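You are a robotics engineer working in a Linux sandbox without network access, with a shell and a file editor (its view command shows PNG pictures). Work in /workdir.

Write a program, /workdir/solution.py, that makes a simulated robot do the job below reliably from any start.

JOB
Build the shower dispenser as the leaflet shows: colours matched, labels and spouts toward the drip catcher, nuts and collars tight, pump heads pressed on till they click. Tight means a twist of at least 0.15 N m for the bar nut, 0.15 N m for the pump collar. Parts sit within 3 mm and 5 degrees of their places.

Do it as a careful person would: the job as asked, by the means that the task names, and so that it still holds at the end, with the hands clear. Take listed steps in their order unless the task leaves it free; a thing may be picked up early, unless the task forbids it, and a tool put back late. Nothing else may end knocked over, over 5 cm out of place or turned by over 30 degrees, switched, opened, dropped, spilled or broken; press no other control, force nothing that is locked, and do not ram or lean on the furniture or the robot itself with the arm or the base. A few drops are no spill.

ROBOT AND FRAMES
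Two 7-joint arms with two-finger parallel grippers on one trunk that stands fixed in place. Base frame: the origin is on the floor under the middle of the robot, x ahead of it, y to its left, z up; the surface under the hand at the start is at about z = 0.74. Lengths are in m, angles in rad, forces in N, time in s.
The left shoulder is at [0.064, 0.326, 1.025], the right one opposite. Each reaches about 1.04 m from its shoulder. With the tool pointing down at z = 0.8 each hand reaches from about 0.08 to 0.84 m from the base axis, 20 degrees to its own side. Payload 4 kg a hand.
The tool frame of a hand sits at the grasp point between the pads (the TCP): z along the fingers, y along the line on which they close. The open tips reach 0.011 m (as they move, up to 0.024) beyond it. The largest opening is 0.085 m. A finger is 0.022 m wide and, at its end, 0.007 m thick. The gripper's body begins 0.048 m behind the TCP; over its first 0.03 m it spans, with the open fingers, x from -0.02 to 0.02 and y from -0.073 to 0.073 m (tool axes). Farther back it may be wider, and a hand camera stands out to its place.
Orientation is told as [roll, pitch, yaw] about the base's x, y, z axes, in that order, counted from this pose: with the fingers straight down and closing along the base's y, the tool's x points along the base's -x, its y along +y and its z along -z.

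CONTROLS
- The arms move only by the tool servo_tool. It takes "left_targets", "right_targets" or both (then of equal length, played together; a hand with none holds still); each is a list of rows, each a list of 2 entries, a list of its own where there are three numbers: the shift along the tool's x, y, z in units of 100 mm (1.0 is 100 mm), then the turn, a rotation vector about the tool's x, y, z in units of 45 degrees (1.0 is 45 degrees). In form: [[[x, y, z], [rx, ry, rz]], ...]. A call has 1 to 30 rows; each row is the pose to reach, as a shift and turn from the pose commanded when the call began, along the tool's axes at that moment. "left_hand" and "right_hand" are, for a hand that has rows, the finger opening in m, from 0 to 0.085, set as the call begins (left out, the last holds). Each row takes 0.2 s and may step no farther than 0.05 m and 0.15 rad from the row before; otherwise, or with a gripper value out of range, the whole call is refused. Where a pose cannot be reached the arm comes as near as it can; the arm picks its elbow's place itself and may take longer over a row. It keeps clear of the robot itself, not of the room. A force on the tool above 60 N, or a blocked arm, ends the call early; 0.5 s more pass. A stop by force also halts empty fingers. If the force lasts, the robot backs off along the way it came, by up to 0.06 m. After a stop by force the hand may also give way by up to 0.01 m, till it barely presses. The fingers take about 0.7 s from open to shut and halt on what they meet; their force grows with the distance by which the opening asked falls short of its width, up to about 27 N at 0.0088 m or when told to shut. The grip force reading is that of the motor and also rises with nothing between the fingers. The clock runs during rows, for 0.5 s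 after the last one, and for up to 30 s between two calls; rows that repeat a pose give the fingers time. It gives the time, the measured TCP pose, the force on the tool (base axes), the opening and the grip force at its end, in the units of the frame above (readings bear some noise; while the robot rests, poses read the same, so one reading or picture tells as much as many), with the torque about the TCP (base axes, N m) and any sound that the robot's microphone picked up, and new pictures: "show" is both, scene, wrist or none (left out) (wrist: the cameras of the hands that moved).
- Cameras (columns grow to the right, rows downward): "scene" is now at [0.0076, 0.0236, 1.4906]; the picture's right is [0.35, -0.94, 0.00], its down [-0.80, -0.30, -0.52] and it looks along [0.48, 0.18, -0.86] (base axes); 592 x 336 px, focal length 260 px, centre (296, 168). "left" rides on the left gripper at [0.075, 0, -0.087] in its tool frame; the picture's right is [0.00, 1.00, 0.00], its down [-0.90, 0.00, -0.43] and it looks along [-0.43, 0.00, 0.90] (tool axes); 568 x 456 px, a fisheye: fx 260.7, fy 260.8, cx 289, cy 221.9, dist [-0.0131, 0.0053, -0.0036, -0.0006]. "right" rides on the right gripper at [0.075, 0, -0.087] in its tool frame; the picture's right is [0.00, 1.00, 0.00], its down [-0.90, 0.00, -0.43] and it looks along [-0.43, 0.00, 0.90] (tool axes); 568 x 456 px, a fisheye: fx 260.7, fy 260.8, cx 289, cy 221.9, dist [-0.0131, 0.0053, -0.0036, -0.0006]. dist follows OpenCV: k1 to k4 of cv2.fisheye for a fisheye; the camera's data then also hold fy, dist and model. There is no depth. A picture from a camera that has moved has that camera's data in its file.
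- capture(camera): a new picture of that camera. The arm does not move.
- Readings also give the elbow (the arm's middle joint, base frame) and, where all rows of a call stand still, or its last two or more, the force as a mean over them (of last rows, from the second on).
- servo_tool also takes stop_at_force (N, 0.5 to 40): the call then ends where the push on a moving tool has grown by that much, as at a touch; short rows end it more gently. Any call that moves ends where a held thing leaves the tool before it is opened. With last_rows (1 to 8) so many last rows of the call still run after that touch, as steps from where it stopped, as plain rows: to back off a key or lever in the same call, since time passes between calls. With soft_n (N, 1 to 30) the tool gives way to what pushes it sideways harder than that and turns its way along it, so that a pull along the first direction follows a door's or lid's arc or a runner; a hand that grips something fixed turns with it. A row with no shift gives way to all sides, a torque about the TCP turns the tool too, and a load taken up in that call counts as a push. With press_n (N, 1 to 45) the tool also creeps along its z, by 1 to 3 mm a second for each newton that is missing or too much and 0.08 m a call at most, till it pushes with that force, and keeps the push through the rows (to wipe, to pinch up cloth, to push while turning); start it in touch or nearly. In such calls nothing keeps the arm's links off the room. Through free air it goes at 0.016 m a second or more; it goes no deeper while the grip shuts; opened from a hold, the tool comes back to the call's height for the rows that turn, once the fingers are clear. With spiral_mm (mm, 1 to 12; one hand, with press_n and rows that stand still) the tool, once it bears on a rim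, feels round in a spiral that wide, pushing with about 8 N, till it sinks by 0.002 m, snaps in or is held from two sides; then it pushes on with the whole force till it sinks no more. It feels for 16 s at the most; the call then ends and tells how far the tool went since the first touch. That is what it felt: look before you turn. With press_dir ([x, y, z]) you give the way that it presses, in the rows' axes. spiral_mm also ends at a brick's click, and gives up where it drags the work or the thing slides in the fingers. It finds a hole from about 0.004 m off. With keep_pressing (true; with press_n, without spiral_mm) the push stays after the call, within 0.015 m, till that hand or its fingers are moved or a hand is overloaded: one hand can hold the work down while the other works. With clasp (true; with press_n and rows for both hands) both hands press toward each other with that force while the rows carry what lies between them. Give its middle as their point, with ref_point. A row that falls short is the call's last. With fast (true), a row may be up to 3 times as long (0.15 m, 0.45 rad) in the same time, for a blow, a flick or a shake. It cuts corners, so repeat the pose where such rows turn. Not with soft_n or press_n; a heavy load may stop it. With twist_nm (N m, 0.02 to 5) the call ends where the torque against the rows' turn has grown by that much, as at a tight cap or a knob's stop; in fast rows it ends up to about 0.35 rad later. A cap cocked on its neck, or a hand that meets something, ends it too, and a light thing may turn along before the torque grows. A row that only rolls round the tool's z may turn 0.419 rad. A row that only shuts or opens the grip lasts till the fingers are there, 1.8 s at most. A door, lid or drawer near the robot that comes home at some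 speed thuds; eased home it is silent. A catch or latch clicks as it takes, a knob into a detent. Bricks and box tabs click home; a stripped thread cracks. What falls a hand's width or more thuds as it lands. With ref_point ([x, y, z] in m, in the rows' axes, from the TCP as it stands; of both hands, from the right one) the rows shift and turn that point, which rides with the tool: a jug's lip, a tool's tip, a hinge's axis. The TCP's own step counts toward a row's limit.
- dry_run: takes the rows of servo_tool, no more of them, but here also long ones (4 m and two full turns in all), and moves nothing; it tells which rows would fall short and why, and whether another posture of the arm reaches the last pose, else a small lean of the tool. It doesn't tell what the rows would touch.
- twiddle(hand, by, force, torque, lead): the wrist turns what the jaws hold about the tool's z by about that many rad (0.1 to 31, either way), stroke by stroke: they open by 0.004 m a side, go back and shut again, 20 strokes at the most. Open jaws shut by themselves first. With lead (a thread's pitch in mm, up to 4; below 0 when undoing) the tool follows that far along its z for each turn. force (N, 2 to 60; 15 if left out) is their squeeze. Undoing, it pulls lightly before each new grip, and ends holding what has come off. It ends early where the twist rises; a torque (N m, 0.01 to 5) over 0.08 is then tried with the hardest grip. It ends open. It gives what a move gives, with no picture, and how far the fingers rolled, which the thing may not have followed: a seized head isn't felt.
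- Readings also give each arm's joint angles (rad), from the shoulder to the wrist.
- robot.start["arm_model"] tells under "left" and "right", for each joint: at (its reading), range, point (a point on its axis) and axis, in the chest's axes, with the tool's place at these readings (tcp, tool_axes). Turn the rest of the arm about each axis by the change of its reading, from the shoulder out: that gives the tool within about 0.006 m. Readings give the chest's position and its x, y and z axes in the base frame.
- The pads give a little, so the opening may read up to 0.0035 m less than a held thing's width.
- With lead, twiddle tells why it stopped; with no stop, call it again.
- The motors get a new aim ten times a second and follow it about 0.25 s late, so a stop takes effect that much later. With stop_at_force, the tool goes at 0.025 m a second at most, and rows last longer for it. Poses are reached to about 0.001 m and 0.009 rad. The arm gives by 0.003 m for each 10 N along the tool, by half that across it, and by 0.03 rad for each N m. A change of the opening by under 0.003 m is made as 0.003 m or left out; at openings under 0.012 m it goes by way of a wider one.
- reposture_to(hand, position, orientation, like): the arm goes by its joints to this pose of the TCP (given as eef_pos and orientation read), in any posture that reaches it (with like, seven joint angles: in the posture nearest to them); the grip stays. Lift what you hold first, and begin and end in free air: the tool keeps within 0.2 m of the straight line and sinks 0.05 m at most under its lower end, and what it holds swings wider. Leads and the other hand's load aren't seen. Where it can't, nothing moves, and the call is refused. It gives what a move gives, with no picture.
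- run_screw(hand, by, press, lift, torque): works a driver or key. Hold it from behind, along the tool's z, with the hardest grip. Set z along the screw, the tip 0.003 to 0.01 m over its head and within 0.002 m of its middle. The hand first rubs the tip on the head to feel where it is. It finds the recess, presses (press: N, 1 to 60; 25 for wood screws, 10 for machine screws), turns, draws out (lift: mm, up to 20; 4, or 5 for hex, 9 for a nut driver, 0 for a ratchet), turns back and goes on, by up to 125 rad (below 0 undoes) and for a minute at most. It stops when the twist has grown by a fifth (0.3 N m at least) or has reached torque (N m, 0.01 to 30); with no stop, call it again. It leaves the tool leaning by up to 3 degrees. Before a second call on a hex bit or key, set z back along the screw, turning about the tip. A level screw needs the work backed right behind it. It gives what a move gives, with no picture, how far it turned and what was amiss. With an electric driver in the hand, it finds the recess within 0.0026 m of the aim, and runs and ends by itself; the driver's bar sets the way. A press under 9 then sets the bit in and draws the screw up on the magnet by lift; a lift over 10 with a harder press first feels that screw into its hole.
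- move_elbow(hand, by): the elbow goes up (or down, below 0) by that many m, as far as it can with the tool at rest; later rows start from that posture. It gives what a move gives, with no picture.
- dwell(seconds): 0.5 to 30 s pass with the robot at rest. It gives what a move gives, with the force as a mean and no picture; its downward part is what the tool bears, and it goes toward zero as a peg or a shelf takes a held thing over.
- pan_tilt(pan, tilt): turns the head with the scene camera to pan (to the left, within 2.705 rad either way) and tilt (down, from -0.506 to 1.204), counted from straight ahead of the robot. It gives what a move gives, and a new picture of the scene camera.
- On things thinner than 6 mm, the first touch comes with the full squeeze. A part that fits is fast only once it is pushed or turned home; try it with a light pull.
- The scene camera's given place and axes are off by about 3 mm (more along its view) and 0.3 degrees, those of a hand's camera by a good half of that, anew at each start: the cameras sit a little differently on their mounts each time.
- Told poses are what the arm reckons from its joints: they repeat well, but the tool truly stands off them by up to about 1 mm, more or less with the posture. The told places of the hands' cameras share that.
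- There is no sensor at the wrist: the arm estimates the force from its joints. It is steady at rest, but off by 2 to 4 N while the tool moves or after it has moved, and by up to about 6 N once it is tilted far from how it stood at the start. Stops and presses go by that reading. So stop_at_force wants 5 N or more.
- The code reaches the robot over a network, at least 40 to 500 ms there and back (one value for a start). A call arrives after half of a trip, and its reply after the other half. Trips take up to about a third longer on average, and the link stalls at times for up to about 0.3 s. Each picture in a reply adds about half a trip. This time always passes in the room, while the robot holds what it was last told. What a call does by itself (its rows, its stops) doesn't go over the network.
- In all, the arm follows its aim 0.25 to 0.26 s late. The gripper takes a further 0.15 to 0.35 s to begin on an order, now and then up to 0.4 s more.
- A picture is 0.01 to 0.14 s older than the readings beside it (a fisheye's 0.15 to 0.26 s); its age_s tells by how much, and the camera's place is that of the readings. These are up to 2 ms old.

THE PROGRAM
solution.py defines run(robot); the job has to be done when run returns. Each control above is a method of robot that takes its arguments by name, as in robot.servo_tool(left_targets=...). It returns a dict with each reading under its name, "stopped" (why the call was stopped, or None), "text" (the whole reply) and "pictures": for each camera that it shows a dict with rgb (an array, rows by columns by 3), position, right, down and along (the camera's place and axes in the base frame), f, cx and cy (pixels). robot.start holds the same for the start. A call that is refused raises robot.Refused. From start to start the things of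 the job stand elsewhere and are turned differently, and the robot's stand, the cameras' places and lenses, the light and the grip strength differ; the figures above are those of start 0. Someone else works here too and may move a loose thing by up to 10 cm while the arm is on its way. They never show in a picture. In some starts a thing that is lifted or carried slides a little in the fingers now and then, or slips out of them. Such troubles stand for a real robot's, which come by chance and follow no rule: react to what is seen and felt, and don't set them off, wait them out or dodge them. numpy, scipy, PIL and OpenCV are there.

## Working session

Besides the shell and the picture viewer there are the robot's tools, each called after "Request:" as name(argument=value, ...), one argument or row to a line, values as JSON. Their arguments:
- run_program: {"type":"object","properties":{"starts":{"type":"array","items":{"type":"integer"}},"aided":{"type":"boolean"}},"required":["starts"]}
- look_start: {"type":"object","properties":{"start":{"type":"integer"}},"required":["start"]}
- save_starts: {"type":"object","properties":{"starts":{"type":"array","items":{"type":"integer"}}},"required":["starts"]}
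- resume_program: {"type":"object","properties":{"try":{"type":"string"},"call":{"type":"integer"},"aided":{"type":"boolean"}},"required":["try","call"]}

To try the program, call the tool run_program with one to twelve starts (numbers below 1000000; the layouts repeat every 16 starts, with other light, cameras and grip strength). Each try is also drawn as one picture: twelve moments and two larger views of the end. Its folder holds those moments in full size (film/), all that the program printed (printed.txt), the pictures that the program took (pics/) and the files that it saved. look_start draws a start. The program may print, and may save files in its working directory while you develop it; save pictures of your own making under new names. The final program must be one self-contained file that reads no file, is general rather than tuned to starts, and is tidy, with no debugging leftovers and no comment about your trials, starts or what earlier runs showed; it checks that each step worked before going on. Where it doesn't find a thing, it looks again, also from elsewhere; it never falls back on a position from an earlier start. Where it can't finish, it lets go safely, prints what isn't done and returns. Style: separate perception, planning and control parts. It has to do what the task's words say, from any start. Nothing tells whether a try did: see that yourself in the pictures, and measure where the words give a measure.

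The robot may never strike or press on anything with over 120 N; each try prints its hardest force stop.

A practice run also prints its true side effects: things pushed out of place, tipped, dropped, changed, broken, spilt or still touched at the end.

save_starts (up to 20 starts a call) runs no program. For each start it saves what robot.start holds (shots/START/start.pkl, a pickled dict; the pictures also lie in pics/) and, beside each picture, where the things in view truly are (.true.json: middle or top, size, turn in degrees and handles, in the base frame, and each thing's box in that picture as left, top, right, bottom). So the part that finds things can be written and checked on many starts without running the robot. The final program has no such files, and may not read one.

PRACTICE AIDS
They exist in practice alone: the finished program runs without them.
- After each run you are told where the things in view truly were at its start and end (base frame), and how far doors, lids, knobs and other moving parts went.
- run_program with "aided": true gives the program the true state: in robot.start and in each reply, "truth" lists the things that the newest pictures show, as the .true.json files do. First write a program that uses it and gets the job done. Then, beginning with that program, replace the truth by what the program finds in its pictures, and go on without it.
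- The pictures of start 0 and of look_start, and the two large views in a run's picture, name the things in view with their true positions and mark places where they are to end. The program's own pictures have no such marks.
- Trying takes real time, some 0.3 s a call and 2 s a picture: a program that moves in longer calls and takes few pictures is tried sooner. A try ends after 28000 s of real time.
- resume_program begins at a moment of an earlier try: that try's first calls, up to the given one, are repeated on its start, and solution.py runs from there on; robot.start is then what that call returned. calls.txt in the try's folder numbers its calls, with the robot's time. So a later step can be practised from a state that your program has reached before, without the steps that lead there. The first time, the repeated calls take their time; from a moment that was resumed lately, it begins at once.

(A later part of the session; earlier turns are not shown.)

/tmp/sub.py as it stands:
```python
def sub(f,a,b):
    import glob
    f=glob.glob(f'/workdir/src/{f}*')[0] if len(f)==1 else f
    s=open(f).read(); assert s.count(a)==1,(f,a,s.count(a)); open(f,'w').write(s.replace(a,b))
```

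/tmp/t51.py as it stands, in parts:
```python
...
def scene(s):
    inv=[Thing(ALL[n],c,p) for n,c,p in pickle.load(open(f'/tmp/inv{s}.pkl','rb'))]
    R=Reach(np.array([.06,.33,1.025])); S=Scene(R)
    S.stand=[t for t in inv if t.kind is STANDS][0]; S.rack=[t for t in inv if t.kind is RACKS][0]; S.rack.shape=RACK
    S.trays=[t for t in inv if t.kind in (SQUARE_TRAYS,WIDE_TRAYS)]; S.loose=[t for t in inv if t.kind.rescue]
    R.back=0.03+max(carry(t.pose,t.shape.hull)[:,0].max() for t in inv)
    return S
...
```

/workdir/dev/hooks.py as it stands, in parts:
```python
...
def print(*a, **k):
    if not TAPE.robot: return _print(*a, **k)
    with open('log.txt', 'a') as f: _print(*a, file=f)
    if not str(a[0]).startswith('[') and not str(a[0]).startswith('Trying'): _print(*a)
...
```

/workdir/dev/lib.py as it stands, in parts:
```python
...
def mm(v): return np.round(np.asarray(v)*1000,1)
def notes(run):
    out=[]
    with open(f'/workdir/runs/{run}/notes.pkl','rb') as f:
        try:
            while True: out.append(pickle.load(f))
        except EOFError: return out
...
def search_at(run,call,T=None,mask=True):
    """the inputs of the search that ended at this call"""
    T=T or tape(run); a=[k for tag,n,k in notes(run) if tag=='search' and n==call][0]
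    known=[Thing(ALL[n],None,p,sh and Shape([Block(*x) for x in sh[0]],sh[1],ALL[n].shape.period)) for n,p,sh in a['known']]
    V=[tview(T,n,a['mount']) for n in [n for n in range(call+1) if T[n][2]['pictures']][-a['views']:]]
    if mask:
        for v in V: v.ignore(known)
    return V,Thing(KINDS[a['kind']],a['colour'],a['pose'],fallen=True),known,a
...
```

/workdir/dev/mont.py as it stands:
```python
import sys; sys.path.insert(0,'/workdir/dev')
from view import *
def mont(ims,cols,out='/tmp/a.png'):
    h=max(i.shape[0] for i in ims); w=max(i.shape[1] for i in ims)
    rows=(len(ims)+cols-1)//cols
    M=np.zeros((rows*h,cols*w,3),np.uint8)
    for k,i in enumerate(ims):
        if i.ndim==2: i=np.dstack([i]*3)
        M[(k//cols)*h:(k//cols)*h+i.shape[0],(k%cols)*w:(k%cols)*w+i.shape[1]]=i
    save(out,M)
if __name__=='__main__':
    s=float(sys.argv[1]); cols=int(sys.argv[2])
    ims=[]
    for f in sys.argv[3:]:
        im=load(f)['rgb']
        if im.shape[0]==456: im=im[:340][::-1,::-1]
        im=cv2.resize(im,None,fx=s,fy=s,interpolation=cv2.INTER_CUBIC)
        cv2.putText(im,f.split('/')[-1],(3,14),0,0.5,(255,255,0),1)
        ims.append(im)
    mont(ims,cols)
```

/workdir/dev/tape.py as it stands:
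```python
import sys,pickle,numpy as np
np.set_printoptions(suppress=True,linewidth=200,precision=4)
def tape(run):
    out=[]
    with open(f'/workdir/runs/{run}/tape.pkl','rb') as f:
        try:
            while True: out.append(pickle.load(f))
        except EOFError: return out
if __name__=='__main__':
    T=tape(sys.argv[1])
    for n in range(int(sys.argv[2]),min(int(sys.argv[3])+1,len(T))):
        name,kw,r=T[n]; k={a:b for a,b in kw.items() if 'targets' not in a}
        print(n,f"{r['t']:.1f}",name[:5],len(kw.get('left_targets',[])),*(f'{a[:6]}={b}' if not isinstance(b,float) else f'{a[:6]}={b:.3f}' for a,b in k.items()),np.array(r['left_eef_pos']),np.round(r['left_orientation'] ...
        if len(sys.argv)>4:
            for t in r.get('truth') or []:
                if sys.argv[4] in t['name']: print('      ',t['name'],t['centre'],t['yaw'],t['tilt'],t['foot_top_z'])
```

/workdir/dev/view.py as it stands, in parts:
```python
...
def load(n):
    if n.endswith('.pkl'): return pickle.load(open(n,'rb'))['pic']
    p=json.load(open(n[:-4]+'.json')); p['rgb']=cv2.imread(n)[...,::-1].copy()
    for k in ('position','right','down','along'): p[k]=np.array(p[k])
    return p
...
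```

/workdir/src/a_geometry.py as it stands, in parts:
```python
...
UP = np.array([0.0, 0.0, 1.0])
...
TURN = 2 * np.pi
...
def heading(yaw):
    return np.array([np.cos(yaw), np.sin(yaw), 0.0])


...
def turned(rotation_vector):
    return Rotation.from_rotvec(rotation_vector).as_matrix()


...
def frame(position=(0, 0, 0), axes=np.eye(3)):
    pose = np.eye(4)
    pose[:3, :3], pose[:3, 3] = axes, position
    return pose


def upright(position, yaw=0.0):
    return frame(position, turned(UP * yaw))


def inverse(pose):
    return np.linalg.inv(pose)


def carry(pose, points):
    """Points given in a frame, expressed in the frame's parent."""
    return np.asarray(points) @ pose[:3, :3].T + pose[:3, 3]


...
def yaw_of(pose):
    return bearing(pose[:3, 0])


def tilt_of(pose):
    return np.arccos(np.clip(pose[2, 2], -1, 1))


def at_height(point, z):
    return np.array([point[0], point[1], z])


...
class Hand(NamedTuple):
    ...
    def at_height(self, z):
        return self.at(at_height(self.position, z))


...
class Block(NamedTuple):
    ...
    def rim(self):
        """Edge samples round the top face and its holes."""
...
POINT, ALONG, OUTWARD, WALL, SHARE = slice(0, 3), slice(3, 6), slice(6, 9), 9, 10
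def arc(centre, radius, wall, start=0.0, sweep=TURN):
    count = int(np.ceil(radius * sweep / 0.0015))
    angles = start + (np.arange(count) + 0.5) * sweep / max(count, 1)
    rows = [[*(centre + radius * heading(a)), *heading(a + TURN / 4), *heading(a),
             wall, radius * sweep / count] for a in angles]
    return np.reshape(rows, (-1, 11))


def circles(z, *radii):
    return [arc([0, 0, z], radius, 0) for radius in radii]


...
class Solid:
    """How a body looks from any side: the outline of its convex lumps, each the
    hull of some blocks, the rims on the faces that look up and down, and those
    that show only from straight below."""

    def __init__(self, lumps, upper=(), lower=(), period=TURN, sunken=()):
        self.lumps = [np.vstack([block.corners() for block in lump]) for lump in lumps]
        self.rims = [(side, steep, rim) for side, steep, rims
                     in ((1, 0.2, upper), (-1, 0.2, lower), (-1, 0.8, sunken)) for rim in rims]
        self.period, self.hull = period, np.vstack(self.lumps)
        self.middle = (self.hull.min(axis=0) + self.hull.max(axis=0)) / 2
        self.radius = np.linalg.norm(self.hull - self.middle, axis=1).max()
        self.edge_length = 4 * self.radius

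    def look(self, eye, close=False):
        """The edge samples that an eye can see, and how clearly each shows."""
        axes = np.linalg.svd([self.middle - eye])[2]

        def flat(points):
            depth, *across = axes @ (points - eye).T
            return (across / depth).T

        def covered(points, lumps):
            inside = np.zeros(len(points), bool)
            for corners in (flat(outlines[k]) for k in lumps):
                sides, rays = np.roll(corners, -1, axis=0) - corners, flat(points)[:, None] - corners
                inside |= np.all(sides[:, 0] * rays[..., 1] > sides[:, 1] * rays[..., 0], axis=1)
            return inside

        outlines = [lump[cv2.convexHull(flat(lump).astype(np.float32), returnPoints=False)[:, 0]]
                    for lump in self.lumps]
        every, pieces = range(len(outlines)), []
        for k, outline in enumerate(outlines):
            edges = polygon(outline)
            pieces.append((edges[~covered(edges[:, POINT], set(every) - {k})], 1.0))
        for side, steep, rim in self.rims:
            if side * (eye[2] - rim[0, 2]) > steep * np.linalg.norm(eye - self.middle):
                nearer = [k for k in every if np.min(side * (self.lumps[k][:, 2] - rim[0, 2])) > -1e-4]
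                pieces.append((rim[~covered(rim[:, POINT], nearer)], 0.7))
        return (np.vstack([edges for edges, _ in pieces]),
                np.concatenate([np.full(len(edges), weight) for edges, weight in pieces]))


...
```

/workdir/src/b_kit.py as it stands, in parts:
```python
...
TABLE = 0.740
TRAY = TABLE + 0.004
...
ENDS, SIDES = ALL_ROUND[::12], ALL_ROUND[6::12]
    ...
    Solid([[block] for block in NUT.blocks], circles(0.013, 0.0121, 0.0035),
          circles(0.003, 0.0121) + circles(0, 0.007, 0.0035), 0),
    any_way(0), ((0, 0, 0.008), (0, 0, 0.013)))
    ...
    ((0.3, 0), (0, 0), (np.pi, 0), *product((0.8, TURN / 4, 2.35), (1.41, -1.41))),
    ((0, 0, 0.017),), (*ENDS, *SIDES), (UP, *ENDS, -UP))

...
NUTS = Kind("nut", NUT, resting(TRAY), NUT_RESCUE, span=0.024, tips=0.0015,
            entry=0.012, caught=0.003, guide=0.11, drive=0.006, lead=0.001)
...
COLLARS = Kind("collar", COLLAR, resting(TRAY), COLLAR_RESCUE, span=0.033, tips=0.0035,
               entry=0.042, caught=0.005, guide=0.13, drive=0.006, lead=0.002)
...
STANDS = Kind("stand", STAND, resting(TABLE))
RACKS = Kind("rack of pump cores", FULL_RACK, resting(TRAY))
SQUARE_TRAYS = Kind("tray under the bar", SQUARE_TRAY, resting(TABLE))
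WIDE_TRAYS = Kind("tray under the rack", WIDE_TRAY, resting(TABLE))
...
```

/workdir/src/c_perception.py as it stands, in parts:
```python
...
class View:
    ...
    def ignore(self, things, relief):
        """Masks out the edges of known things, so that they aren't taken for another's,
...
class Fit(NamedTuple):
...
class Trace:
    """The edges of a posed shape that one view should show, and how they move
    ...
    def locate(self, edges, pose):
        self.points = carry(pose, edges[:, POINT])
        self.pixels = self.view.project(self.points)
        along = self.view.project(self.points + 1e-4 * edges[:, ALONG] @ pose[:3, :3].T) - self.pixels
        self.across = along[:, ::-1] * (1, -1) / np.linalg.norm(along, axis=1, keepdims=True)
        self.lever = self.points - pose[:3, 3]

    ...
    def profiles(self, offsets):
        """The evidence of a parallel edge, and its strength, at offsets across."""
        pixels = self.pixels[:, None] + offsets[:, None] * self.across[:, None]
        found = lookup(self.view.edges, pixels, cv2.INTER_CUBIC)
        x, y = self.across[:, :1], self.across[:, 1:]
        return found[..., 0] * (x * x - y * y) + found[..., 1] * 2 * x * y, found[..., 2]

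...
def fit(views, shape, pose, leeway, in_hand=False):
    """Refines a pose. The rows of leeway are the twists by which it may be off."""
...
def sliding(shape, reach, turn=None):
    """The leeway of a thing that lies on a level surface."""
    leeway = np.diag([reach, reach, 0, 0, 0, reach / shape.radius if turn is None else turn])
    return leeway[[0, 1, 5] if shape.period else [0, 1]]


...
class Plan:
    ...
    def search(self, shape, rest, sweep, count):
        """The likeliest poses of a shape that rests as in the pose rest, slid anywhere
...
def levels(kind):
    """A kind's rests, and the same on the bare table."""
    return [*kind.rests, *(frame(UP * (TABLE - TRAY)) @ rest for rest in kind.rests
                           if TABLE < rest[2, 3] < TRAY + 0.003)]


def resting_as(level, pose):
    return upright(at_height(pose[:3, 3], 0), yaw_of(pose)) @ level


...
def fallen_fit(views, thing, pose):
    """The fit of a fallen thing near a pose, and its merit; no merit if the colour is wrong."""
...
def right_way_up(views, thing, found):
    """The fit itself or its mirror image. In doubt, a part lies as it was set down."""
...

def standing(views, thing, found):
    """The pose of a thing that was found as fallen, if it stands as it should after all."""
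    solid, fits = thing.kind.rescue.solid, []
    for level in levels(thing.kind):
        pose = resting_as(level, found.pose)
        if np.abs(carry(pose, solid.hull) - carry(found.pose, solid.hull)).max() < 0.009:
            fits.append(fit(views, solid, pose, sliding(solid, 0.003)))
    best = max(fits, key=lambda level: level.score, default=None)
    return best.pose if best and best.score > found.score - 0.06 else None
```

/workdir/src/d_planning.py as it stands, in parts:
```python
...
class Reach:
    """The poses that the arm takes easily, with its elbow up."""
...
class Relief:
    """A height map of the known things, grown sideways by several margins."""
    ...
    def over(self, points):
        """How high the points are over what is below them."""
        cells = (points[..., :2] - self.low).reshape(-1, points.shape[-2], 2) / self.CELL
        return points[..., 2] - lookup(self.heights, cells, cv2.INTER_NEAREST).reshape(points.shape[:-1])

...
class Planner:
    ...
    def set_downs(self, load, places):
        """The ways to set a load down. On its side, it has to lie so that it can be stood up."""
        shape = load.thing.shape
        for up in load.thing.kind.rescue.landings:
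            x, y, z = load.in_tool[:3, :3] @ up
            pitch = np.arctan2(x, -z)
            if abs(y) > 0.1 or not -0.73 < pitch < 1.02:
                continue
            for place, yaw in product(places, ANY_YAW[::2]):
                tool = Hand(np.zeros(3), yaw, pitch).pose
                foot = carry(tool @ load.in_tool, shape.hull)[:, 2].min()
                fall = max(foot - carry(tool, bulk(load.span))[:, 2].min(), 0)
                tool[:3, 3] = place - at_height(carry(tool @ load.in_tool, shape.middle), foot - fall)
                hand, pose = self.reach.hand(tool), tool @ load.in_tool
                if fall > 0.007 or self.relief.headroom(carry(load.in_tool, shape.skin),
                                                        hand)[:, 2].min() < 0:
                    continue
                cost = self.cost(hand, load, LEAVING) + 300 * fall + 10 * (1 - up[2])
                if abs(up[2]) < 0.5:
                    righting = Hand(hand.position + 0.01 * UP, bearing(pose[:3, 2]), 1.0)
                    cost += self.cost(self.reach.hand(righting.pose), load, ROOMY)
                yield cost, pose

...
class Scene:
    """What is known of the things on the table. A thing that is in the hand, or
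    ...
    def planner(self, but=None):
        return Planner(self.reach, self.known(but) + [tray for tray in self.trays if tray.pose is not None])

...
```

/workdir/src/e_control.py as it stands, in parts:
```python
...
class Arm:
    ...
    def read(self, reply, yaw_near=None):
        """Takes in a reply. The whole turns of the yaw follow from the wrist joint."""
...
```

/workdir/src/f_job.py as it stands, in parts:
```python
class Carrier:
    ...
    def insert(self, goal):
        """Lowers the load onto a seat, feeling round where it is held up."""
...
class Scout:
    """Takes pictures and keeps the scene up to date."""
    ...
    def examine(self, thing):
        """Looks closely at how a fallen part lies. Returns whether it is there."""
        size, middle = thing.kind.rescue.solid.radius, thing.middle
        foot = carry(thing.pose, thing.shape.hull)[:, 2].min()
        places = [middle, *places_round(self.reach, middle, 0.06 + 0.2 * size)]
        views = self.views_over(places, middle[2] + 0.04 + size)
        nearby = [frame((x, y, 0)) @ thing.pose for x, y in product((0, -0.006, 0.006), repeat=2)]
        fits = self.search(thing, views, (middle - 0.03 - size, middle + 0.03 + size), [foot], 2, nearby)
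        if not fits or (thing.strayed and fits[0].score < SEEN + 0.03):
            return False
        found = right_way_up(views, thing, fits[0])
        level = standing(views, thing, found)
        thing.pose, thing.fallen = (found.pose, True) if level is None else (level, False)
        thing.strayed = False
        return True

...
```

View /tmp/a.png

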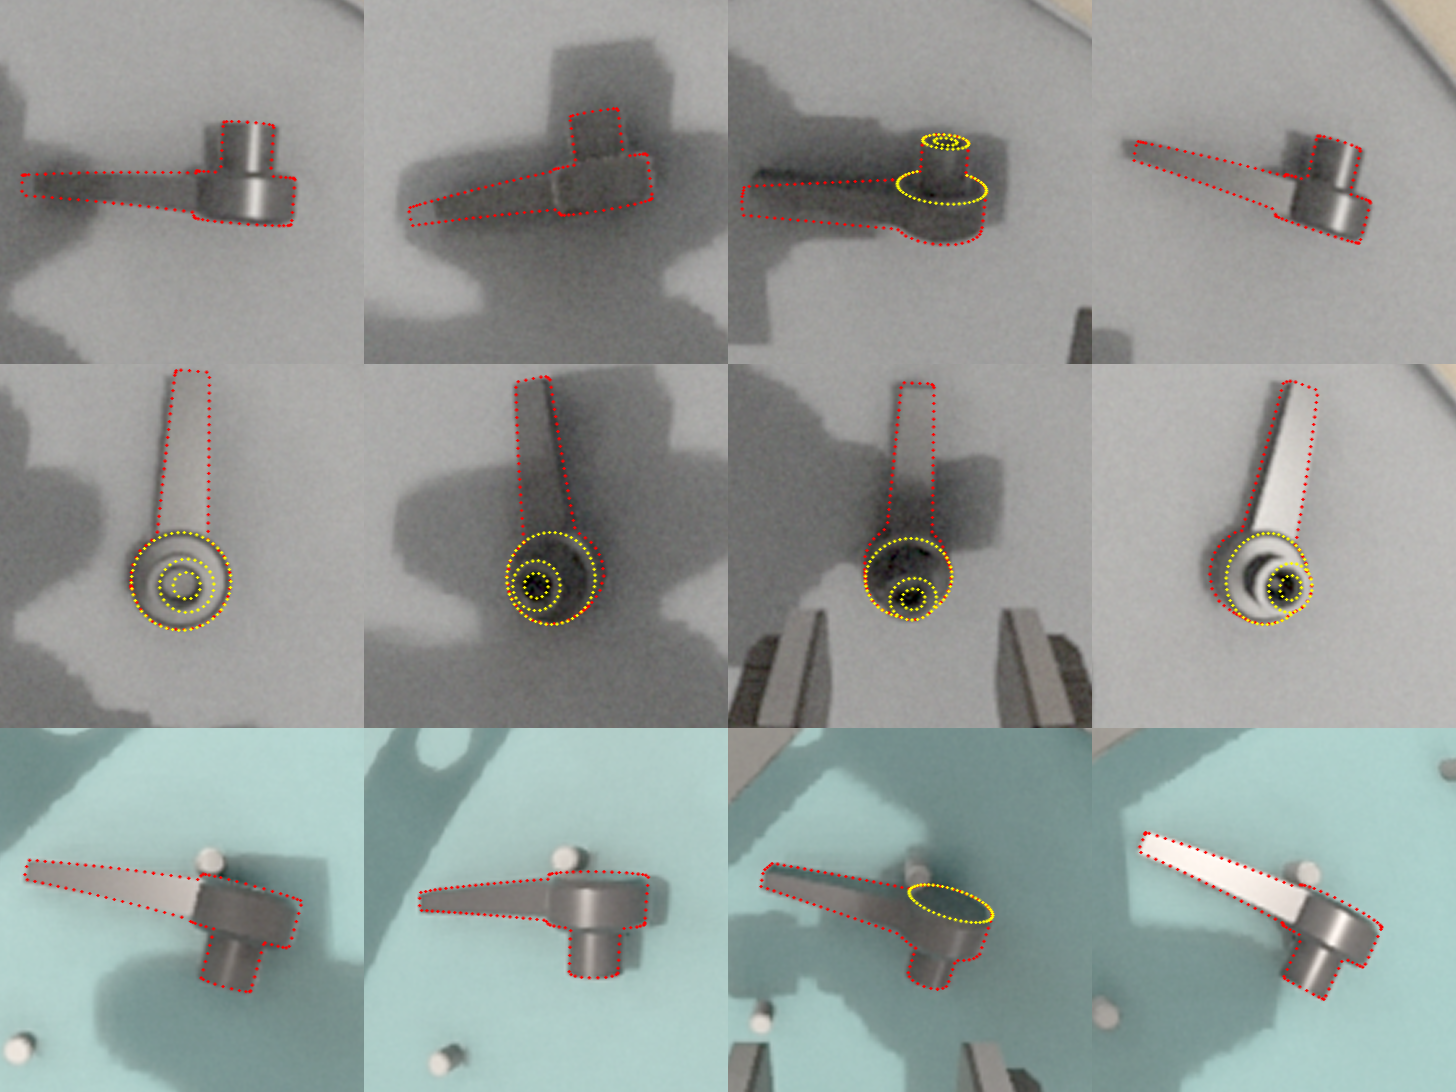

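```bash
cd /workdir; cat /tmp/t7.py; cat > /tmp/t63.py <<'E'
from lib import *
for run in sorted(glob.glob('/workdir/runs/029_*'))+sorted(glob.glob('/workdir/runs/024_*')):
    run=run.split('/')[-1]
    try: N=notes(run)
    except Exception: continue
    S=[k for tag,n,k in N if tag=='search']
    if not S: continue
    K=S[0]['known']
    if not any('under the rack' in k[0] for k in K): continue
    tray=[k[1] for k in K if 'under the rack' in k[0]][0]; rack=[k[1] for k in K if k[0].startswith('rack')][0]
    r=carry(inverse(tray),rack[:3,3]); 
    if r[1]<0: tray=tray@upright((0,0,0),np.pi); r=carry(inverse(tray),rack[:3,3])
    print(run,'rack',mm(r[:2]),'heads',[mm(carry(inverse(tray),k[1][:3,3])[:2]) for k in K if k[0]=='pump head'], 'tray yaw',np.degrees(yaw_of(tray)).round())
E
dev/py /tmp/t63.py
```

```text
from lib import *
CAL=pickle.load(open('dev/cal.pkl','rb'))
for s in map(int,sys.argv[1:]):
    V,T=data(s,CAL[s-16][0]); P=Plan(V['survey'],(0.15,-0.45),(0.80,0.9))
    R=Reach(np.array([.06,.33,1.025])); S=Scene(R); sc=[]
    for t in [S.stand,S.rack,*S.loose]:
        f=discover(P,t,S.known()); sc.append(f.score if f else 0)
        t.pose=settled(V['survey'],t,f.pose)
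        if t.kind is FLASKS: t.pose=upright(t.position,wrap(yaw_of(t.pose),np.pi/2)-np.pi/2)
    sc_=Scout.__new__(Scout); sc_.scene=S; sc_.reach=R; sc_.find_trays(V['survey']); print('  ',[t.position.round(3) for t in S.trays],round(R.back,3))
    S.unpack_rack(); INV=[Thing(t.kind,t.colour,t.pose) for t in S.planner().things]; out=[]; t0=time.time()
    for step in leaflet(COLOURS):
        g,t=min(((S.planner(t).grasp(t,S.start(step),S.places(t)),t) for t in S.loose if t.kind is step.kind and t.colour==step.colour),key=lambda o:o[0].cost)
        if g.load is None: out.append(f'{step} NONE')
        else:
            h=R.hand(g.pose)
            out.append(f"{step.kind.name.split()[-1][:3]}{'' if abs(t.position[2]-step.kind.rests[0][2,3])<1e-4 else '!'} {g.cost:.1f}"+('B' if g.blind else '')+('A' if t.kind is HEADS and abs(g.load.in_tool[1,1])>.1 else '')+('S' if g.opening<t.kind.span+.01 else '')+(f' p{h.pitch:.2f}' if abs(h.pitch)>.1 else ''))
        S.fitted(t,step)
    pickle.dump([(t.kind.name,t.colour,t.pose) for t in INV],open(f'/tmp/inv{s}.pkl','wb'))
    print(s,f'{time.time()-t0:.0f}s min score {min(sc):.2f}','|'.join(out),flush=True)
029_start101 rack [-114.7    1. ] heads [array([-50.5,  67.9]), array([-51. , -60.7]), array([-51.6,   3.5])] tray yaw -180.0
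029_start102 rack [114.9   0.3] heads [] tray yaw 3.0
029_start105 rack [115.3   0.4] heads [array([51. , -1.7]), array([ 50.8, -67.5]), array([50.6, 63. ])] tray yaw 0.0
029_start108 rack [114.6   0.6] heads [] tray yaw -3.0
029_start109 rack [114.3   0.2] heads [array([51.1, 62.7]), array([50.1, -3.2]), array([ 51.2, -68.2])] tray yaw -0.0
029_start111 rack [124.9   0.8] heads [array([61.5, 62.8]), array([ 58.9, -65.9]), array([59. , -0.5])] tray yaw -4.0
```

```bash
cd /workdir; sed -n 1,60p runs/029_start111/log.txt | cut -c1-220; python3 dev/tape.py 029_start111 92 112 | cut -c1-200
```

```text
[24 84s] mount [ 3.   1.6  1.2 -0.6  4.1  2.1] stand [0.5227 0.1935 0.74  ] -165.4
[24 84s] STEP drip catcher 0 cpu 46
[29 131s]    at [0.5152 0.539  0.744 ] yaw 93 tilt 0 free z 0.7436 score 0.93
[32 136s]    picked w 0.0338 yaw-mid 1.11 pitch -0.00 roll 0.00 dev [ 0.1 -0.   0.4]
[37 151s]    seat [0.5068 0.2548 0.752 ] guide [-0.  0.] score 0.94 stand yaw -165.4
[40 156s]    inserted dev [-0.4  0.2 -0.2] F [-1.8  1.3  6.4] pitch -0.00
[43 163s]    measured [-1.   1.   0.4] [ 0.5 -0.4  0.1] score 0.97 seen 0.96
[43 163s]    sits True [-1.1  1.   0.4] [ 0.5 -0.4  0. ]
[43 163s] STEP orange flask -0.072 cpu 48
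[50 180s]    at [0.6091 0.4588 0.744 ] yaw -87 tilt 0 free z 0.7438 score 0.86
[53 188s]    picked w 0.0502 yaw-mid 1.39 pitch 0.00 roll 0.00 dev [ 0.2 -0.   0.7]
[58 202s]    in hand 0.74 seen 0.63 foot [0.2 0.7 0. ] [ 0.1 -0.1  0. ]
[58 202s]    seat [0.5922 0.2121 0.752 ] guide [ 0.1 -0.4] score 0.99 stand yaw -165.4
[60 206s]    inserted dev [ 0.2 -0.3  0.1] F [ 0.1 -0.2  4.3] pitch 0.00
[63 212s]    measured [-0.7  0.4  0.8] [ 0.   0.  -0.1] score 0.84 seen 0.89
[63 212s]    sits True [-0.6 -0.3  0.8] [ 0.   0.  -0.1]
[63 212s] STEP green flask 0.0 cpu 51
[68 227s]    at [0.6009 0.6284 0.744 ] yaw -87 tilt 0 free z 0.7444 score 0.84
[71 235s]    picked w 0.0502 yaw-mid 1.12 pitch -0.00 roll -0.00 dev [0.6 0.4 0.6]
[73 239s]    ~ servo_tool thud stopped in row 10 (left hand): the held thing left the tool; the commanded pose is now the measured one
Trying again: the flask slipped out of the fingers.
[73 239s] STEP green flask 0.0 cpu 53
[82 260s]    fallen? 9 flask ['[0.387 0.331 0.764] tilt 89 score 0.78 seen 1.48', '[0.406 0.357 0.764] tilt 89 score 0.69 seen 1.36'] [([0.593, 0.213, 0.816], 0), ([0.387, 0.331, 0.765], 90), ([0.605, 0.545, 0.808], 0)]
[97 318s]    fallen? 4 flask ['[0.387 0.33  0.765] tilt 90 score 0.74 seen 1.44', '[0.407 0.356 0.765] tilt 90 score 0.61 seen 1.42'] [([0.593, 0.213, 0.816], 0), ([0.387, 0.331, 0.765], 90), ([0.605, 0.545, 0.808], 0)]
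[97 318s]    searched True fallen True tilt 90 cpu 111
Trying again: the arm fell short.
[99 337s] STEP green flask 0.0 cpu 116
[114 364s]    fallen? 4 flask ['[0.387 0.33  0.764] tilt 90 score 0.73 seen 1.51', '[0.407 0.356 0.764] tilt 90 score 0.62 seen 1.44'] [([0.593, 0.213, 0.816], 0), ([0.387, 0.331, 0.765], 90), ([0.605, 0.545, 0.808], 0)]
[114 364s]    searched True fallen True tilt 90 cpu 126
Trying again: the arm fell short.
[116 383s] STEP green flask 0.0 cpu 132
[131 409s]    fallen? 4 flask ['[0.387 0.33  0.764] tilt 90 score 0.71 seen 1.51', '[0.407 0.356 0.764] tilt 89 score 0.60 seen 1.43'] [([0.593, 0.213, 0.816], 0), ([0.387, 0.331, 0.765], 90), ([0.605, 0.545, 0.808], 0)]
[131 409s]    searched True fallen True tilt 90 cpu 142
Trying again: the arm fell short.
[133 428s] STEP green flask 0.0 cpu 149
[148 454s]    fallen? 4 flask ['[0.387 0.33  0.764] tilt 89 score 0.73 seen 1.52', '[0.407 0.356 0.764] tilt 90 score 0.63 seen 1.44'] [([0.593, 0.213, 0.816], 0), ([0.387, 0.331, 0.765], 90), ([0.605, 0.545, 0.808], 0)]
[148 454s]    searched True fallen True tilt 89 cpu 159
[151 482s]    grasp cost 14.8 blind False span 0.050 slack 0.020 tcp in thing [ 0.   6.4 75.7]
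[154 488s]    picked w 0.0502 yaw-mid 0.94 pitch 0.87 roll -0.01 dev [-0.1  0.3 -0.2]
[161 510s]    put down at [0.4796 0.7481 0.741 ] tilt 0 pitch -0.69 F [-0.2 -1.3 -0.5] cpu 167
Trying again: the flask was set down for a better grip.
[161 510s] STEP green flask 0.0 cpu 167
[168 537s]    fallen? 4 flask ['[0.48  0.747 0.804] tilt 0 score 0.81 seen 1.63'] [([0.48, 0.748, 0.804], 0), ([0.605, 0.545, 0.808], 0)]
[168 537s]    searched True fallen False tilt 0 cpu 178
[175 570s]    at [0.4799 0.7471 0.74  ] yaw -120 tilt 0 free z 0.7399 score 0.81
[178 578s]    picked w 0.0502 yaw-mid 0.28 pitch 0.00 roll -0.00 dev [-0.2  0.1  0.4]
[183 593s]    in hand 0.57 seen 0.64 foot [0.1 1.2 0.8] [-0.3 -0.   0.1]
[183 593s]    seat [0.5227 0.1937 0.752 ] guide [ 0.1 -0.2] score 0.98 stand yaw -165.4
[186 599s]    inserted dev [ 0.7 -0.2  1.6] F [-0.6  0.5  1. ] pitch 0.00
[189 605s]    measured [-1.   0.6  0.7] [ 0.  0. -0.] score 0.80 seen 0.89
[189 605s]    sits True [-0.7  0.1  0.7] [0. 0. 0.]
[189 605s] STEP blue flask 0.072 cpu 182
[194 621s]    at [0.6052 0.5437 0.744 ] yaw -87 tilt 0 free z 0.7440 score 0.85
[197 628s]    picked w 0.0502 yaw-mid 1.24 pitch -0.00 roll -0.00 dev [-0.  -0.1 -0.1]
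[202 643s]    in hand 0.61 seen 0.63 foot [0.1 0.6 0.4] [ 0.1  0.1 -0. ]
[202 643s]    seat [0.4529 0.1759 0.752 ] guide [ 0.4 -0.5] score 0.98 stand yaw -165.5
[205 648s]    inserted dev [ 0.2 -0.5 -0.4] F [ 0.4 -0.2  3.7] pitch -0.00
[208 654s]    measured [-0.6  0.5  0.2] [0.  0.  0.2] score 0.83 seen 0.89
[208 654s]    sits True [ 0.2 -0.3  0.2] [0.  0.  0.1]
[208 654s] STEP bar 0 cpu 185
92 309.1 servo 11 stop_a=6.000 [0.3857 0.3302 0.874 ] [-0.    3.14] w 0.0 F [-0.7  0.   2.3]  
93 310.4 servo 3 show=wrist [0.3857 0.3302 0.8743] [-0.    3.14] w 0.0 F [-0.7  0.1  2.3]  
94 311.9 servo 2 [0.3857 0.3306 0.9147] [0.   3.14] w 0.0 F [ 0.8  1.  -0.3]  
95 313.3 servo 3 [0.313  0.3879 0.9143] [ 0.   -2.92] w 0.0 F [ 0.7 -0.2  0. ]  
96 316.3 servo 11 stop_a=6.000 [0.3138 0.3876 0.8731] [-0.   -2.92] w 0.0 F [ 0.7 -0.4  1.7]  
97 317.6 servo 3 show=wrist [0.3139 0.3876 0.8734] [-0.   -2.92] w 0.0 F [ 0.7 -0.3  1.6]  
98 333.2 servo 2 [0.313  0.3877 0.9163] [ 0.   -2.92] w 0.0 F [-0.3 -0.3 -0.3]  
99 337.0 servo 13 left_h=0.070 [0.3508 0.3507 0.9172] [ 0.54 -2.53] w 0.0699 F [-0.9  0.4 -0.6]  
100 339.8 servo 9 [0.3116 0.3298 0.9095] [0.   3.14] w 0.0699 F [ 1.9  0.4 -0.1]  
101 342.4 servo 9 stop_a=6.000 [0.3116 0.3298 0.875 ] [ 0.   -3.14] w 0.0699 F [ 0.  -0.3  1.5]  
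102 343.8 servo 3 show=wrist [0.3117 0.33   0.8752] [ 0.   -3.14] w 0.0699 F [ 0.  -0.2  1.4]  
103 345.0 servo 1 [0.3112 0.3306 0.9064] [ 0.   -3.14] w 0.0699 F [ 0.4 -0.8 -0.4]  
104 346.2 servo 2 [0.3134 0.2723 0.9067] [-0.    2.92] w 0.0699 F [ 0.   1.4 -0.6]  
105 348.8 servo 9 stop_a=6.000 [0.3133 0.2724 0.8737] [-0.    2.92] w 0.0699 F [1.  0.2 1.5]  
106 350.1 servo 3 show=wrist [0.3136 0.2725 0.8739] [0.   2.92] w 0.0699 F [1.  0.1 1.6]  
107 351.4 servo 1 [0.3129 0.2727 0.9069] [0.   2.92] w 0.0699 F [-0.1 -0.5 -0.1]  
108 352.9 servo 3 [0.3853 0.3303 0.906 ] [-0.   -3.14] w 0.0699 F [ 0.5 -0.6  0.7]  
109 355.4 servo 9 stop_a=6.000 [0.3863 0.3302 0.8734] [-0.   -3.14] w 0.0699 F [-0.2  0.4  1.6]  
110 356.9 servo 3 show=wrist [0.3863 0.3302 0.8736] [-0.   -3.14] w 0.0699 F [-0.3  0.3  1.6]  
111 358.3 servo 1 [0.3855 0.3296 0.9066] [-0.   -3.14] w 0.0699 F [-0.2 -0.5 -0.3]  
112 359.8 servo 3 [0.3141 0.3881 0.906 ] [ 0.   -2.92] w 0.0699 F [-1.1  0.  -0.5]  
```

```bash
cd /workdir; cp -r src old/src7; cat dev/sub.py; grep -h -E "fallen\? 4 (nut|collar)" runs/02[5-9]*/log.txt -H | cut -c1-200 | grep -v 029_start105
```

```text
def sub(f,a,b):
    import glob
    f=glob.glob(f'/workdir/src/{f}*')[0] if len(f)==1 else f
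    s=open(f).read(); assert s.count(a)==1,(f,a,s.count(a)); open(f,'w').write(s.replace(a,b))
runs/028_start48/log.txt:[154 438s]    fallen? 4 nut [0.3368 0.0537 0.7596] tilt 1 score 0.87 seen 2.54 [([0.336, 0.054, 0.759], 0), ([0.392, -0.148, 0.75], 0)]
runs/028_start48/log.txt:[183 519s]    fallen? 4 nut [0.507  0.6027 0.751 ] tilt 2 score 0.84 seen 2.99 [([0.506, 0.603, 0.75], 0)]
runs/028_start48/log.txt:[466 1535s]    fallen? 4 collar None [([0.243, -0.146, 0.757], 90)]
runs/028_start48/log.txt:[520 1686s]    fallen? 4 collar [ 0.3937 -0.0185  0.7537] tilt 1 score 0.88 seen 2.07 [([0.243, -0.146, 0.757], 90)]
runs/028_start48/log.txt:[577 1903s]    fallen? 4 collar [ 0.3943 -0.0835  0.7538] tilt 2 score 0.86 seen 2.30 [([0.243, -0.146, 0.757], 90)]
runs/028_start48/log.txt:[613 1995s]    fallen? 4 collar [ 0.3947 -0.0847  0.7535] tilt 0 score 0.88 seen 1.66 [([0.243, -0.146, 0.757], 90)]
runs/028_start48/log.txt:[675 2214s]    fallen? 4 collar None [([0.243, -0.146, 0.757], 90)]
runs/028_start48/log.txt:[730 2363s]    fallen? 4 collar [ 0.244  -0.1463  0.7572] tilt 90 score 0.63 seen 2.28 [([0.243, -0.146, 0.757], 90)]
runs/028_start48/log.txt:[759 2464s]    fallen? 4 collar [0.4626 0.6033 0.7536] tilt 178 score 0.78 seen 4.06 [([0.462, 0.604, 0.753], 180)]
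runs/028_start48/log.txt:[788 2561s]    fallen? 4 collar [0.4596 0.6035 0.7607] tilt 90 score 0.61 seen 2.28 [([0.459, 0.604, 0.761], 90)]
runs/028_start48/log.txt:[817 2648s]    fallen? 4 collar [0.4172 0.6382 0.7538] tilt 2 score 0.87 seen 3.25 [([0.416, 0.639, 0.753], 0)]
runs/028_start56/log.txt:[153 421s]    fallen? 4 nut [0.4142 0.0855 0.7492] tilt 4 score 0.39 seen 2.99 [([0.41, 0.087, 0.752], 90)]
runs/028_start56/log.txt:[170 465s]    fallen? 4 nut [0.3294 0.1629 0.8765] tilt 161 score 0.61 seen 2.56 [([0.41, 0.087, 0.752], 90)]
runs/028_start56/log.txt:[174 476s]    fallen? 4 nut [0.3319 0.1638 0.87  ] tilt 21 score 0.63 seen 2.07 [([0.41, 0.087, 0.752], 90)]
runs/028_start56/log.txt:[178 490s]    fallen? 4 nut [0.331  0.1632 0.8689] tilt 21 score 0.59 seen 1.83 [([0.41, 0.087, 0.752], 90)]
runs/028_start56/log.txt:[182 502s]    fallen? 4 nut [0.3298 0.163  0.8763] tilt 162 score 0.58 seen 2.01 [([0.41, 0.087, 0.752], 90)]
runs/028_start56/log.txt:[186 515s]    fallen? 4 nut [0.3294 0.1625 0.8734] tilt 8 score 0.72 seen 2.22 [([0.41, 0.087, 0.752], 90)]
runs/028_start56/log.txt:[190 528s]    fallen? 4 nut [0.3296 0.1622 0.8738] tilt 15 score 0.63 seen 1.47 [([0.41, 0.087, 0.752], 90)]
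runs/028_start56/log.txt:[660 1846s]    fallen? 4 collar [ 0.418  -0.0331  0.7534] tilt 0 score 0.85 seen 3.25 [([0.346, -0.046, 0.753], 0)]
runs/028_start56/log.txt:[724 2091s]    fallen? 4 collar [ 0.3487 -0.0441  0.7534] tilt 1 score 0.85 seen 3.25 [([0.347, -0.045, 0.753], 0)]
runs/028_start57/log.txt:[197 552s]    fallen? 4 nut [0.3956 0.0555 0.7685] tilt 2 score 0.75 seen 2.67 [([0.395, 0.055, 0.768], 0), ([0.392, -0.148, 0.75], 0)]
runs/028_start57/log.txt:[226 632s]    fallen? 4 nut [0.4614 0.6048 0.7507] tilt 2 score 0.85 seen 2.99 [([0.461, 0.605, 0.75], 0)]
runs/028_start57/log.txt:[687 2021s]    fallen? 4 collar [0.4711 0.2492 0.8642] tilt 33 score 0.54 seen 2.25 [([0.419, 0.249, 0.778], 175)]
runs/028_start57/log.txt:[757 2155s]    fallen? 4 collar [0.4501 0.151  0.7507] tilt 7 score 0.88 seen 3.11 [([0.404, 0.559, 0.785], 175)]
runs/028_start63/log.txt:[160 469s]    fallen? 4 nut [0.5247 0.0768 0.747 ] tilt 0 score 0.83 seen 2.99 [([0.525, 0.078, 0.746], 0)]
runs/028_start63/log.txt:[620 1931s]    fallen? 4 collar [0.5932 0.2123 0.863 ] tilt 30 score 0.49 seen 1.75 [([0.5, 0.003, 0.753], 0)]
runs/028_start63/log.txt:[639 1977s]    fallen? 4 collar [0.6078 0.296  0.8659] tilt 22 score 0.55 seen 3.19 []
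runs/028_start63/log.txt:[666 2033s]    fallen? 4 collar [0.493  0.1266 0.7515] tilt 174 score 0.71 seen 4.06 [([0.5, 0.003, 0.753], 0)]
runs/028_start63/log.txt:[695 2124s]    fallen? 4 collar [0.5561 0.576  0.7612] tilt 90 score 0.63 seen 2.28 []
runs/028_start63/log.txt:[724 2222s]    fallen? 4 collar [0.5564 0.6122 0.7533] tilt 178 score 0.79 seen 4.06 []
runs/028_start63/log.txt:[776 2369s]    fallen? 4 collar [0.4413 0.1066 0.7511] tilt 174 score 0.72 seen 4.06 [([0.443, 0.108, 0.749], 180)]
runs/028_start63/log.txt:[806 2459s]    fallen? 4 collar [0.5195 0.4695 0.7612] tilt 90 score 0.54 seen 1.85 [([0.52, 0.47, 0.761], 90)]
runs/028_start63/log.txt:[835 2561s]    fallen? 4 collar [0.5487 0.7515 0.7494] tilt 178 score 0.72 seen 4.06 [([0.549, 0.753, 0.749], 180)]
runs/028_start63/log.txt:[865 2660s]    fallen? 4 collar [0.5168 0.4691 0.761 ] tilt 90 score 0.55 seen 1.85 [([0.518, 0.47, 0.761], 90)]
runs/028_start63/log.txt:[894 2763s]    fallen? 4 collar [0.5497 0.7516 0.7496] tilt 178 score 0.70 seen 4.06 [([0.55, 0.753, 0.749], 180)]
runs/028_start63/log.txt:[923 2858s]    fallen? 4 collar [0.5199 0.4682 0.7615] tilt 84 score 0.49 seen 1.85 [([0.52, 0.468, 0.761], 90)]
```

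```bash
cd /workdir; cat > /tmp/e1.py <<'E'
from sub import sub
# nut boss
sub('a','''    hull of some blocks, the rims on the faces that look up and down, and those
    that show only from straight below."""

    def __init__(self, lumps, upper=(), lower=(), period=TURN, sunken=()):''','''    hull of some blocks, the rims on the faces that look up and down, and those
    that show only from straight below. A wall that hangs under a rim, told by a
    height below 0, shows only where it faces the eye."""

    def __init__(self, lumps, upper=(), lower=(), period=TURN, sunken=()):''')
sub('a','''            if side * (eye[2] - rim[0, 2]) > steep * np.linalg.norm(eye - self.middle):
                nearer = [k for k in every if np.min(side * (self.lumps[k][:, 2] - rim[0, 2])) > -1e-4]
                pieces.append((rim[~covered(rim[:, POINT], nearer)], 0.7))''','''            sight = (eye - rim[0, POINT]) / np.linalg.norm(eye - self.middle)
            if side * sight[2] > steep:
                nearer = [k for k in every if np.min(side * (self.lumps[k][:, 2] - rim[0, 2])) > -1e-4]
                facing = (rim[:, WALL] >= 0) | (rim[:, OUTWARD] @ sight > 0.15)
                pieces.append((rim[facing & ~covered(rim[:, POINT], nearer)], 0.7))''')
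sub('b','''          circles(0.003, 0.0121) + circles(0, 0.007, 0.0035), 0),''','''          [*circles(0.003, 0.0121), *circles(0, 0.0035), arc([0, 0, 0.0015], 0.007, -0.003)], 0),''')
# head
sub('b','''    ((0, 0, 0.017),), (*ENDS, *SIDES), (UP, *ENDS, -UP))''','''    ((0, 0, 0.017),), (*ENDS, *SIDES, UP, -UP), (UP, heading(0.16), heading(np.pi - 0.16), -UP))''')
sub('d','''if abs(y) > 0.1 or not''','''if abs(y) > 0.2 or not''')
sub('c',open('/workdir/src/c_perception.py').read().split('def standing(')[1].join(['def standing(','']),'''def at_rest(views, thing, found, relief):
    """The pose of a thing that was found as fallen, resting on the floor unless that fits
    clearly worse; and whether it is fallen indeed."""
    solid, up = thing.kind.rescue.solid, found.pose[2, :3]
    rests = [(resting_as(level, found.pose), False) for level in levels(thing.kind)]
    landing = max(thing.kind.rescue.landings, key=lambda landing: landing @ up)
    if landing[2] < 0.5:
        laid = found.pose @ frame(solid.middle, turned(np.cross(landing, up))) @ frame(-solid.middle)
        foot = carry(laid, solid.hull)[:, 2].min()
        rests += [(frame(UP * (floor - foot)) @ laid, True) for floor in (TRAY, TABLE)]
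    options = [(found.score - 0.06, found.pose, True)]
    for pose, fallen in rests:
        hull = carry(pose, solid.hull)
        foot = at_height(carry(pose, solid.middle), hull[:, 2].min())
        if (np.abs(hull - carry(found.pose, solid.hull)).max() < (0.015 if fallen else 0.009)
                and relief.over(foot[None]) > -0.002):
            level = fit(views, solid, pose, sliding(solid, 0.003))
            options.append((level.score, level.pose, fallen))
    return max(options, key=lambda option: option[0])[1:]
''')
sub('f','''        found = right_way_up(views, thing, fits[0])
        level = standing(views, thing, found)
        thing.pose, thing.fallen = (found.pose, True) if level is None else (level, False)
''','''        found = right_way_up(views, thing, fits[0])
        thing.pose, thing.fallen = at_rest(views, thing, found, self.scene.planner(but=thing).relief)
''')
E
dev/py /tmp/e1.py
cat > /tmp/t64.py <<'E'
from lib import *
sys.path.insert(0,'/tmp')
cv2.setNumThreads(1)
def scout(t,known,V):
    R=Reach(np.array([.06,.33,1.025])); S=Scene(R)
    S.stand=[k for k in known if k.kind is STANDS][0]; S.rack=[k for k in known if k.kind is RACKS][0]
    S.trays=[k for k in known if k.kind in (SQUARE_TRAYS,WIDE_TRAYS)]; S.loose=[k for k in known if k.kind.rescue]+[t]
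    R.back=0.03+max(carry(k.pose,k.shape.hull)[:,0].max() for k in known if not k.kind.rescue)
    sc=Scout.__new__(Scout); sc.scene,sc.reach=S,R; return sc
C=[('029_start105',173,180),('029_start105',202,180),('029_start105',261,180),('029_start105',378,180),('028_start48',154,0),('028_start48',183,0),('028_start57',197,0),('028_start57',226,0),('028_start63',160,0),
('029_start108',547,90),('029_start108',517,180),('029_start108',488,180),('029_start102',462,90),('028_start48',759,180),('028_start48',788,90),('028_start48',817,0),('028_start63',666,180),('028_start63',923,90),('029_start111',97,90),('029_start111',168,0)]
TT={}
for run,call,tilt in C[int(sys.argv[1])::2]:
    T=TT[run]=TT.get(run) or tape(run)
    V,t,known,a=search_at(run,call,T,False); sc=scout(t,known,V)
    F=sc.search(t,V,np.array([a['low'][:2],a['high'][:2]]),a['floors'],2,[frame((x, y, 0)) @ t.pose for x, y in product((0, -0.006, 0.006), repeat=2)])
    f=F[0]; g=fallen_fit(V,t,f.pose @ frame(2 * t.kind.rescue.solid.middle, turned([np.pi, 0, 0])))[1]
    t.strayed=True; w=right_way_up(V,t,f); p,fallen=at_rest(V,t,w,V[0].relief)
    print(run[4:],call,t.kind.name,tilt,[f'{np.degrees(tilt_of(x.pose)):.0f} {x.score:.2f} {x.seen:.2f} m {(x.score-.4)*x.seen:.2f}' for x in (f,g)],'->',f'{np.degrees(tilt_of(p)):.0f}',fallen,carry(p,t.shape.middle).round(4),'moved',mm(np.abs(carry(p,t.shape.hull)-carry(w.pose,t.shape.hull)).max()),flush=True)
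E
dev/py /tmp/t64.py 0 > /tmp/o0 2>&1 & dev/py /tmp/t64.py 1 > /tmp/o1 2>&1; wait; cat /tmp/o0 /tmp/o1 | sort -k3,3 -s
```

```text
start48 788 collar 90 ['90 0.63 3.63 m 0.85', '90 0.62 3.25 m 0.72'] -> 90 True [0.4596 0.6035 0.7606] moved 0.2
start63 666 collar 180 ['7 0.77 3.25 m 1.21', '172 0.70 4.06 m 1.23'] -> 180 True [0.4937 0.127  0.749 ] moved 4.4
start48 759 collar 180 ['2 0.79 3.25 m 1.26', '178 0.78 4.06 m 1.53'] -> 180 True [0.4625 0.6034 0.753 ] moved 1.2
start48 817 collar 0 ['1 0.87 3.25 m 1.54', '179 0.62 4.06 m 0.90'] -> 0 False [0.417  0.6383 0.753 ] moved 1.0
start63 923 collar 90 ['90 0.58 1.85 m 0.34', '90 0.55 3.25 m 0.50'] -> 90 True [0.5192 0.4672 0.7603] moved 0.7
start111 97 flask 90 ['90 0.74 1.44 m 0.49', '88 0.33 1.52 m -0.11'] -> 90 True [0.3868 0.3301 0.7648] moved 0.5
start111 168 flask 0 ['0 0.81 1.63 m 0.67', '179 0.42 1.27 m 0.03'] -> 0 False [0.48  0.747 0.804] moved 0.5
start105 173 nut 180 ['1 0.81 2.84 m 1.18', '180 0.78 3.05 m 1.15'] -> 1 True [ 0.2972 -0.1439  0.7476] moved 0.0
start105 261 nut 180 ['2 0.82 2.99 m 1.25', '179 0.78 3.19 m 1.20'] -> 2 True [0.4588 0.6084 0.7479] moved 0.0
start48 154 nut 0 ['1 0.87 2.50 m 1.19', '179 0.80 2.65 m 1.07'] -> 1 True [0.3367 0.0537 0.7596] moved 0.0
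start57 197 nut 0 ['2 0.76 2.61 m 0.94', '177 0.69 2.76 m 0.79'] -> 2 True [0.3956 0.0555 0.7686] moved 0.0
start63 160 nut 0 ['0 0.83 2.99 m 1.28', '175 0.77 3.17 m 1.18'] -> 0 False [0.5247 0.0769 0.7465] moved 0.5
start105 202 nut 180 ['1 0.83 2.99 m 1.29', '179 0.80 3.19 m 1.28'] -> 1 True [0.4604 0.6087 0.7478] moved 0.0
start105 378 nut 180 ['1 0.81 2.99 m 1.23', '179 0.79 3.19 m 1.23'] -> 180 True [0.4594 0.6083 0.7505] moved 0.5
start48 183 nut 0 ['2 0.85 2.99 m 1.34', '178 0.78 3.19 m 1.21'] -> 0 False [0.5068 0.6028 0.7505] moved 0.8
start57 226 nut 0 ['2 0.85 2.99 m 1.35', '177 0.77 3.21 m 1.19'] -> 0 False [0.4613 0.605  0.7505] moved 0.7
start108 517 pump head 180 ['174 0.59 2.00 m 0.38', '10 0.16 1.68 m -0.40'] -> 180 True [0.51   0.5854 0.7565] moved 2.8
start102 462 pump head 90 ['87 0.65 1.81 m 0.46', '105 0.16 2.02 m -0.49'] -> 90 True [ 0.5294 -0.0737  0.753 ] moved 2.0
start108 547 pump head 90 ['90 0.43 2.03 m 0.07', '85 0.19 1.80 m -0.38'] -> 90 True [0.5103 0.5902 0.7529] moved 13.3
start108 488 pump head 180 ['175 0.61 2.00 m 0.43', '6 0.18 1.71 m -0.38'] -> 180 True [0.6223 0.2214 0.7525] moved 1.7
```

```bash
cd /workdir; cat > /tmp/t65.py <<'E'
exec(open('/tmp/t64.py').read().split('TT={}')[0])
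TT={}; out=[]
for run,call,tilt in C[int(sys.argv[1])::2]:
    T=TT[run]=TT.get(run) or tape(run)
    V,t,known,a=search_at(run,call,T,False); sc=scout(t,known,V)
    if t.kind not in (NUTS,COLLARS): continue
    F=sc.search(t,V,np.array([a['low'][:2],a['high'][:2]]),a['floors'],2,[frame((x, y, 0)) @ t.pose for x, y in product((0, -0.006, 0.006), repeat=2)])
    out.append((run,call,tilt,F[0]))
pickle.dump([(r,c,t,tuple(f)) for r,c,t,f in out],open(f'/tmp/flip{sys.argv[1]}.pkl','wb'))
E
dev/py /tmp/t65.py 0 & dev/py /tmp/t65.py 1; wait
cat > /tmp/t66.py <<'E'
from lib import *
TT={}
for run,call,tilt,f in sorted(pickle.load(open('/tmp/flip0.pkl','rb'))+pickle.load(open('/tmp/flip1.pkl','rb')),key=lambda c:c[2]):
    T=TT[run]=TT.get(run) or tape(run); f=Fit(*f)
    V,t,known,a=search_at(run,call,T,False); rel=Relief(known)
    if t.kind is not NUTS: continue
    for v in V: v.ignore(known,rel)
    sol=t.kind.rescue.solid
    g=fallen_fit(V,t,f.pose @ frame(2 * sol.middle, turned([np.pi, 0, 0])))[1]
    inv=g if g.pose[2,2]<0 else f
    res=[]
    for z in (0,0.0015,0.003):
        ev=[]
        for v in V:
            rim=arc([0,0,z],0.007,0); eye=carry(inverse(inv.pose),v.eye); s=eye/np.linalg.norm(eye)
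            rim=rim[rim[:,OUTWARD]@s>0.15]
            if len(rim)<3: continue
            tr=Trace(v,sol,inv.pose); tr.locate(rim,inv.pose); e,st=tr.profiles(np.array([-1,-.5,0,.5,1.]))
            ev.append(e[:,1:4].max(1).mean())
        res.append(np.round(ev,2))
    lv=[]
    for h in (f,g):
        p,fallen=at_rest(V,t,h._replace(score=-1),rel); x=fit(V,sol,p,sliding(sol,0.002)); lv.append(f'{np.degrees(tilt_of(p)):.0f} {x.score:.2f} m {(x.score-.4)*x.seen:.2f} z {carry(p,sol.hull)[:,2].min():.4f}')
    print(run[4:],call,tilt,*res,lv)
E
dev/py /tmp/t66.py
```

```text
start48 154 0 [ 0.02 -0.24 -0.09] [ 0.01 -0.24 -0.13] [-0.02 -0.28 -0.16] ['1 0.87 m 1.18 z 0.7530', '179 0.80 m 1.08 z 0.7558']
start57 197 0 [-0.01 -0.2   0.14] [-0.04 -0.19  0.13] [-0.06 -0.2   0.11] ['2 0.76 m 0.93 z 0.7618', '177 0.68 m 0.79 z 0.7646']
start63 160 0 [-0.12  0.02  0.12] [-0.09  0.05  0.12] [-0.09  0.04  0.12] ['0 0.82 m 1.26 z 0.7400', '180 0.77 m 1.19 z 0.7440']
start48 183 0 [0.07 0.06 0.04] [0.06 0.06 0.02] [0.04 0.05 0.01] ['0 0.85 m 1.34 z 0.7440', '180 0.66 m 0.83 z 0.7440']
start57 226 0 [-0.01  0.06  0.01] [0.01 0.06 0.01] [-0.02  0.06  0.03] ['0 0.85 m 1.34 z 0.7440', '180 0.62 m 0.69 z 0.7440']
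start105 173 180 [ 0.06 -0.02  0.12] [0.42 0.34 0.37] [0.66 0.54 0.53] ['0 0.59 m 0.57 z 0.7440', '180 0.78 m 1.15 z 0.7440']
start105 261 180 [ 0.06 -0.09  0.2 ] [0.29 0.2  0.56] [0.55 0.27 0.57] ['0 0.64 m 0.72 z 0.7440', '180 0.78 m 1.22 z 0.7440']
start105 202 180 [0.05 0.04 0.09] [0.23 0.47 0.52] [0.56 0.49 0.58] ['0 0.65 m 0.74 z 0.7440', '180 0.80 m 1.28 z 0.7440']
start105 378 180 [ 0.14 -0.05  0.06] [0.36 0.15 0.46] [0.44 0.2  0.56] ['0 0.65 m 0.75 z 0.7440', '180 0.78 m 1.23 z 0.7440']
```

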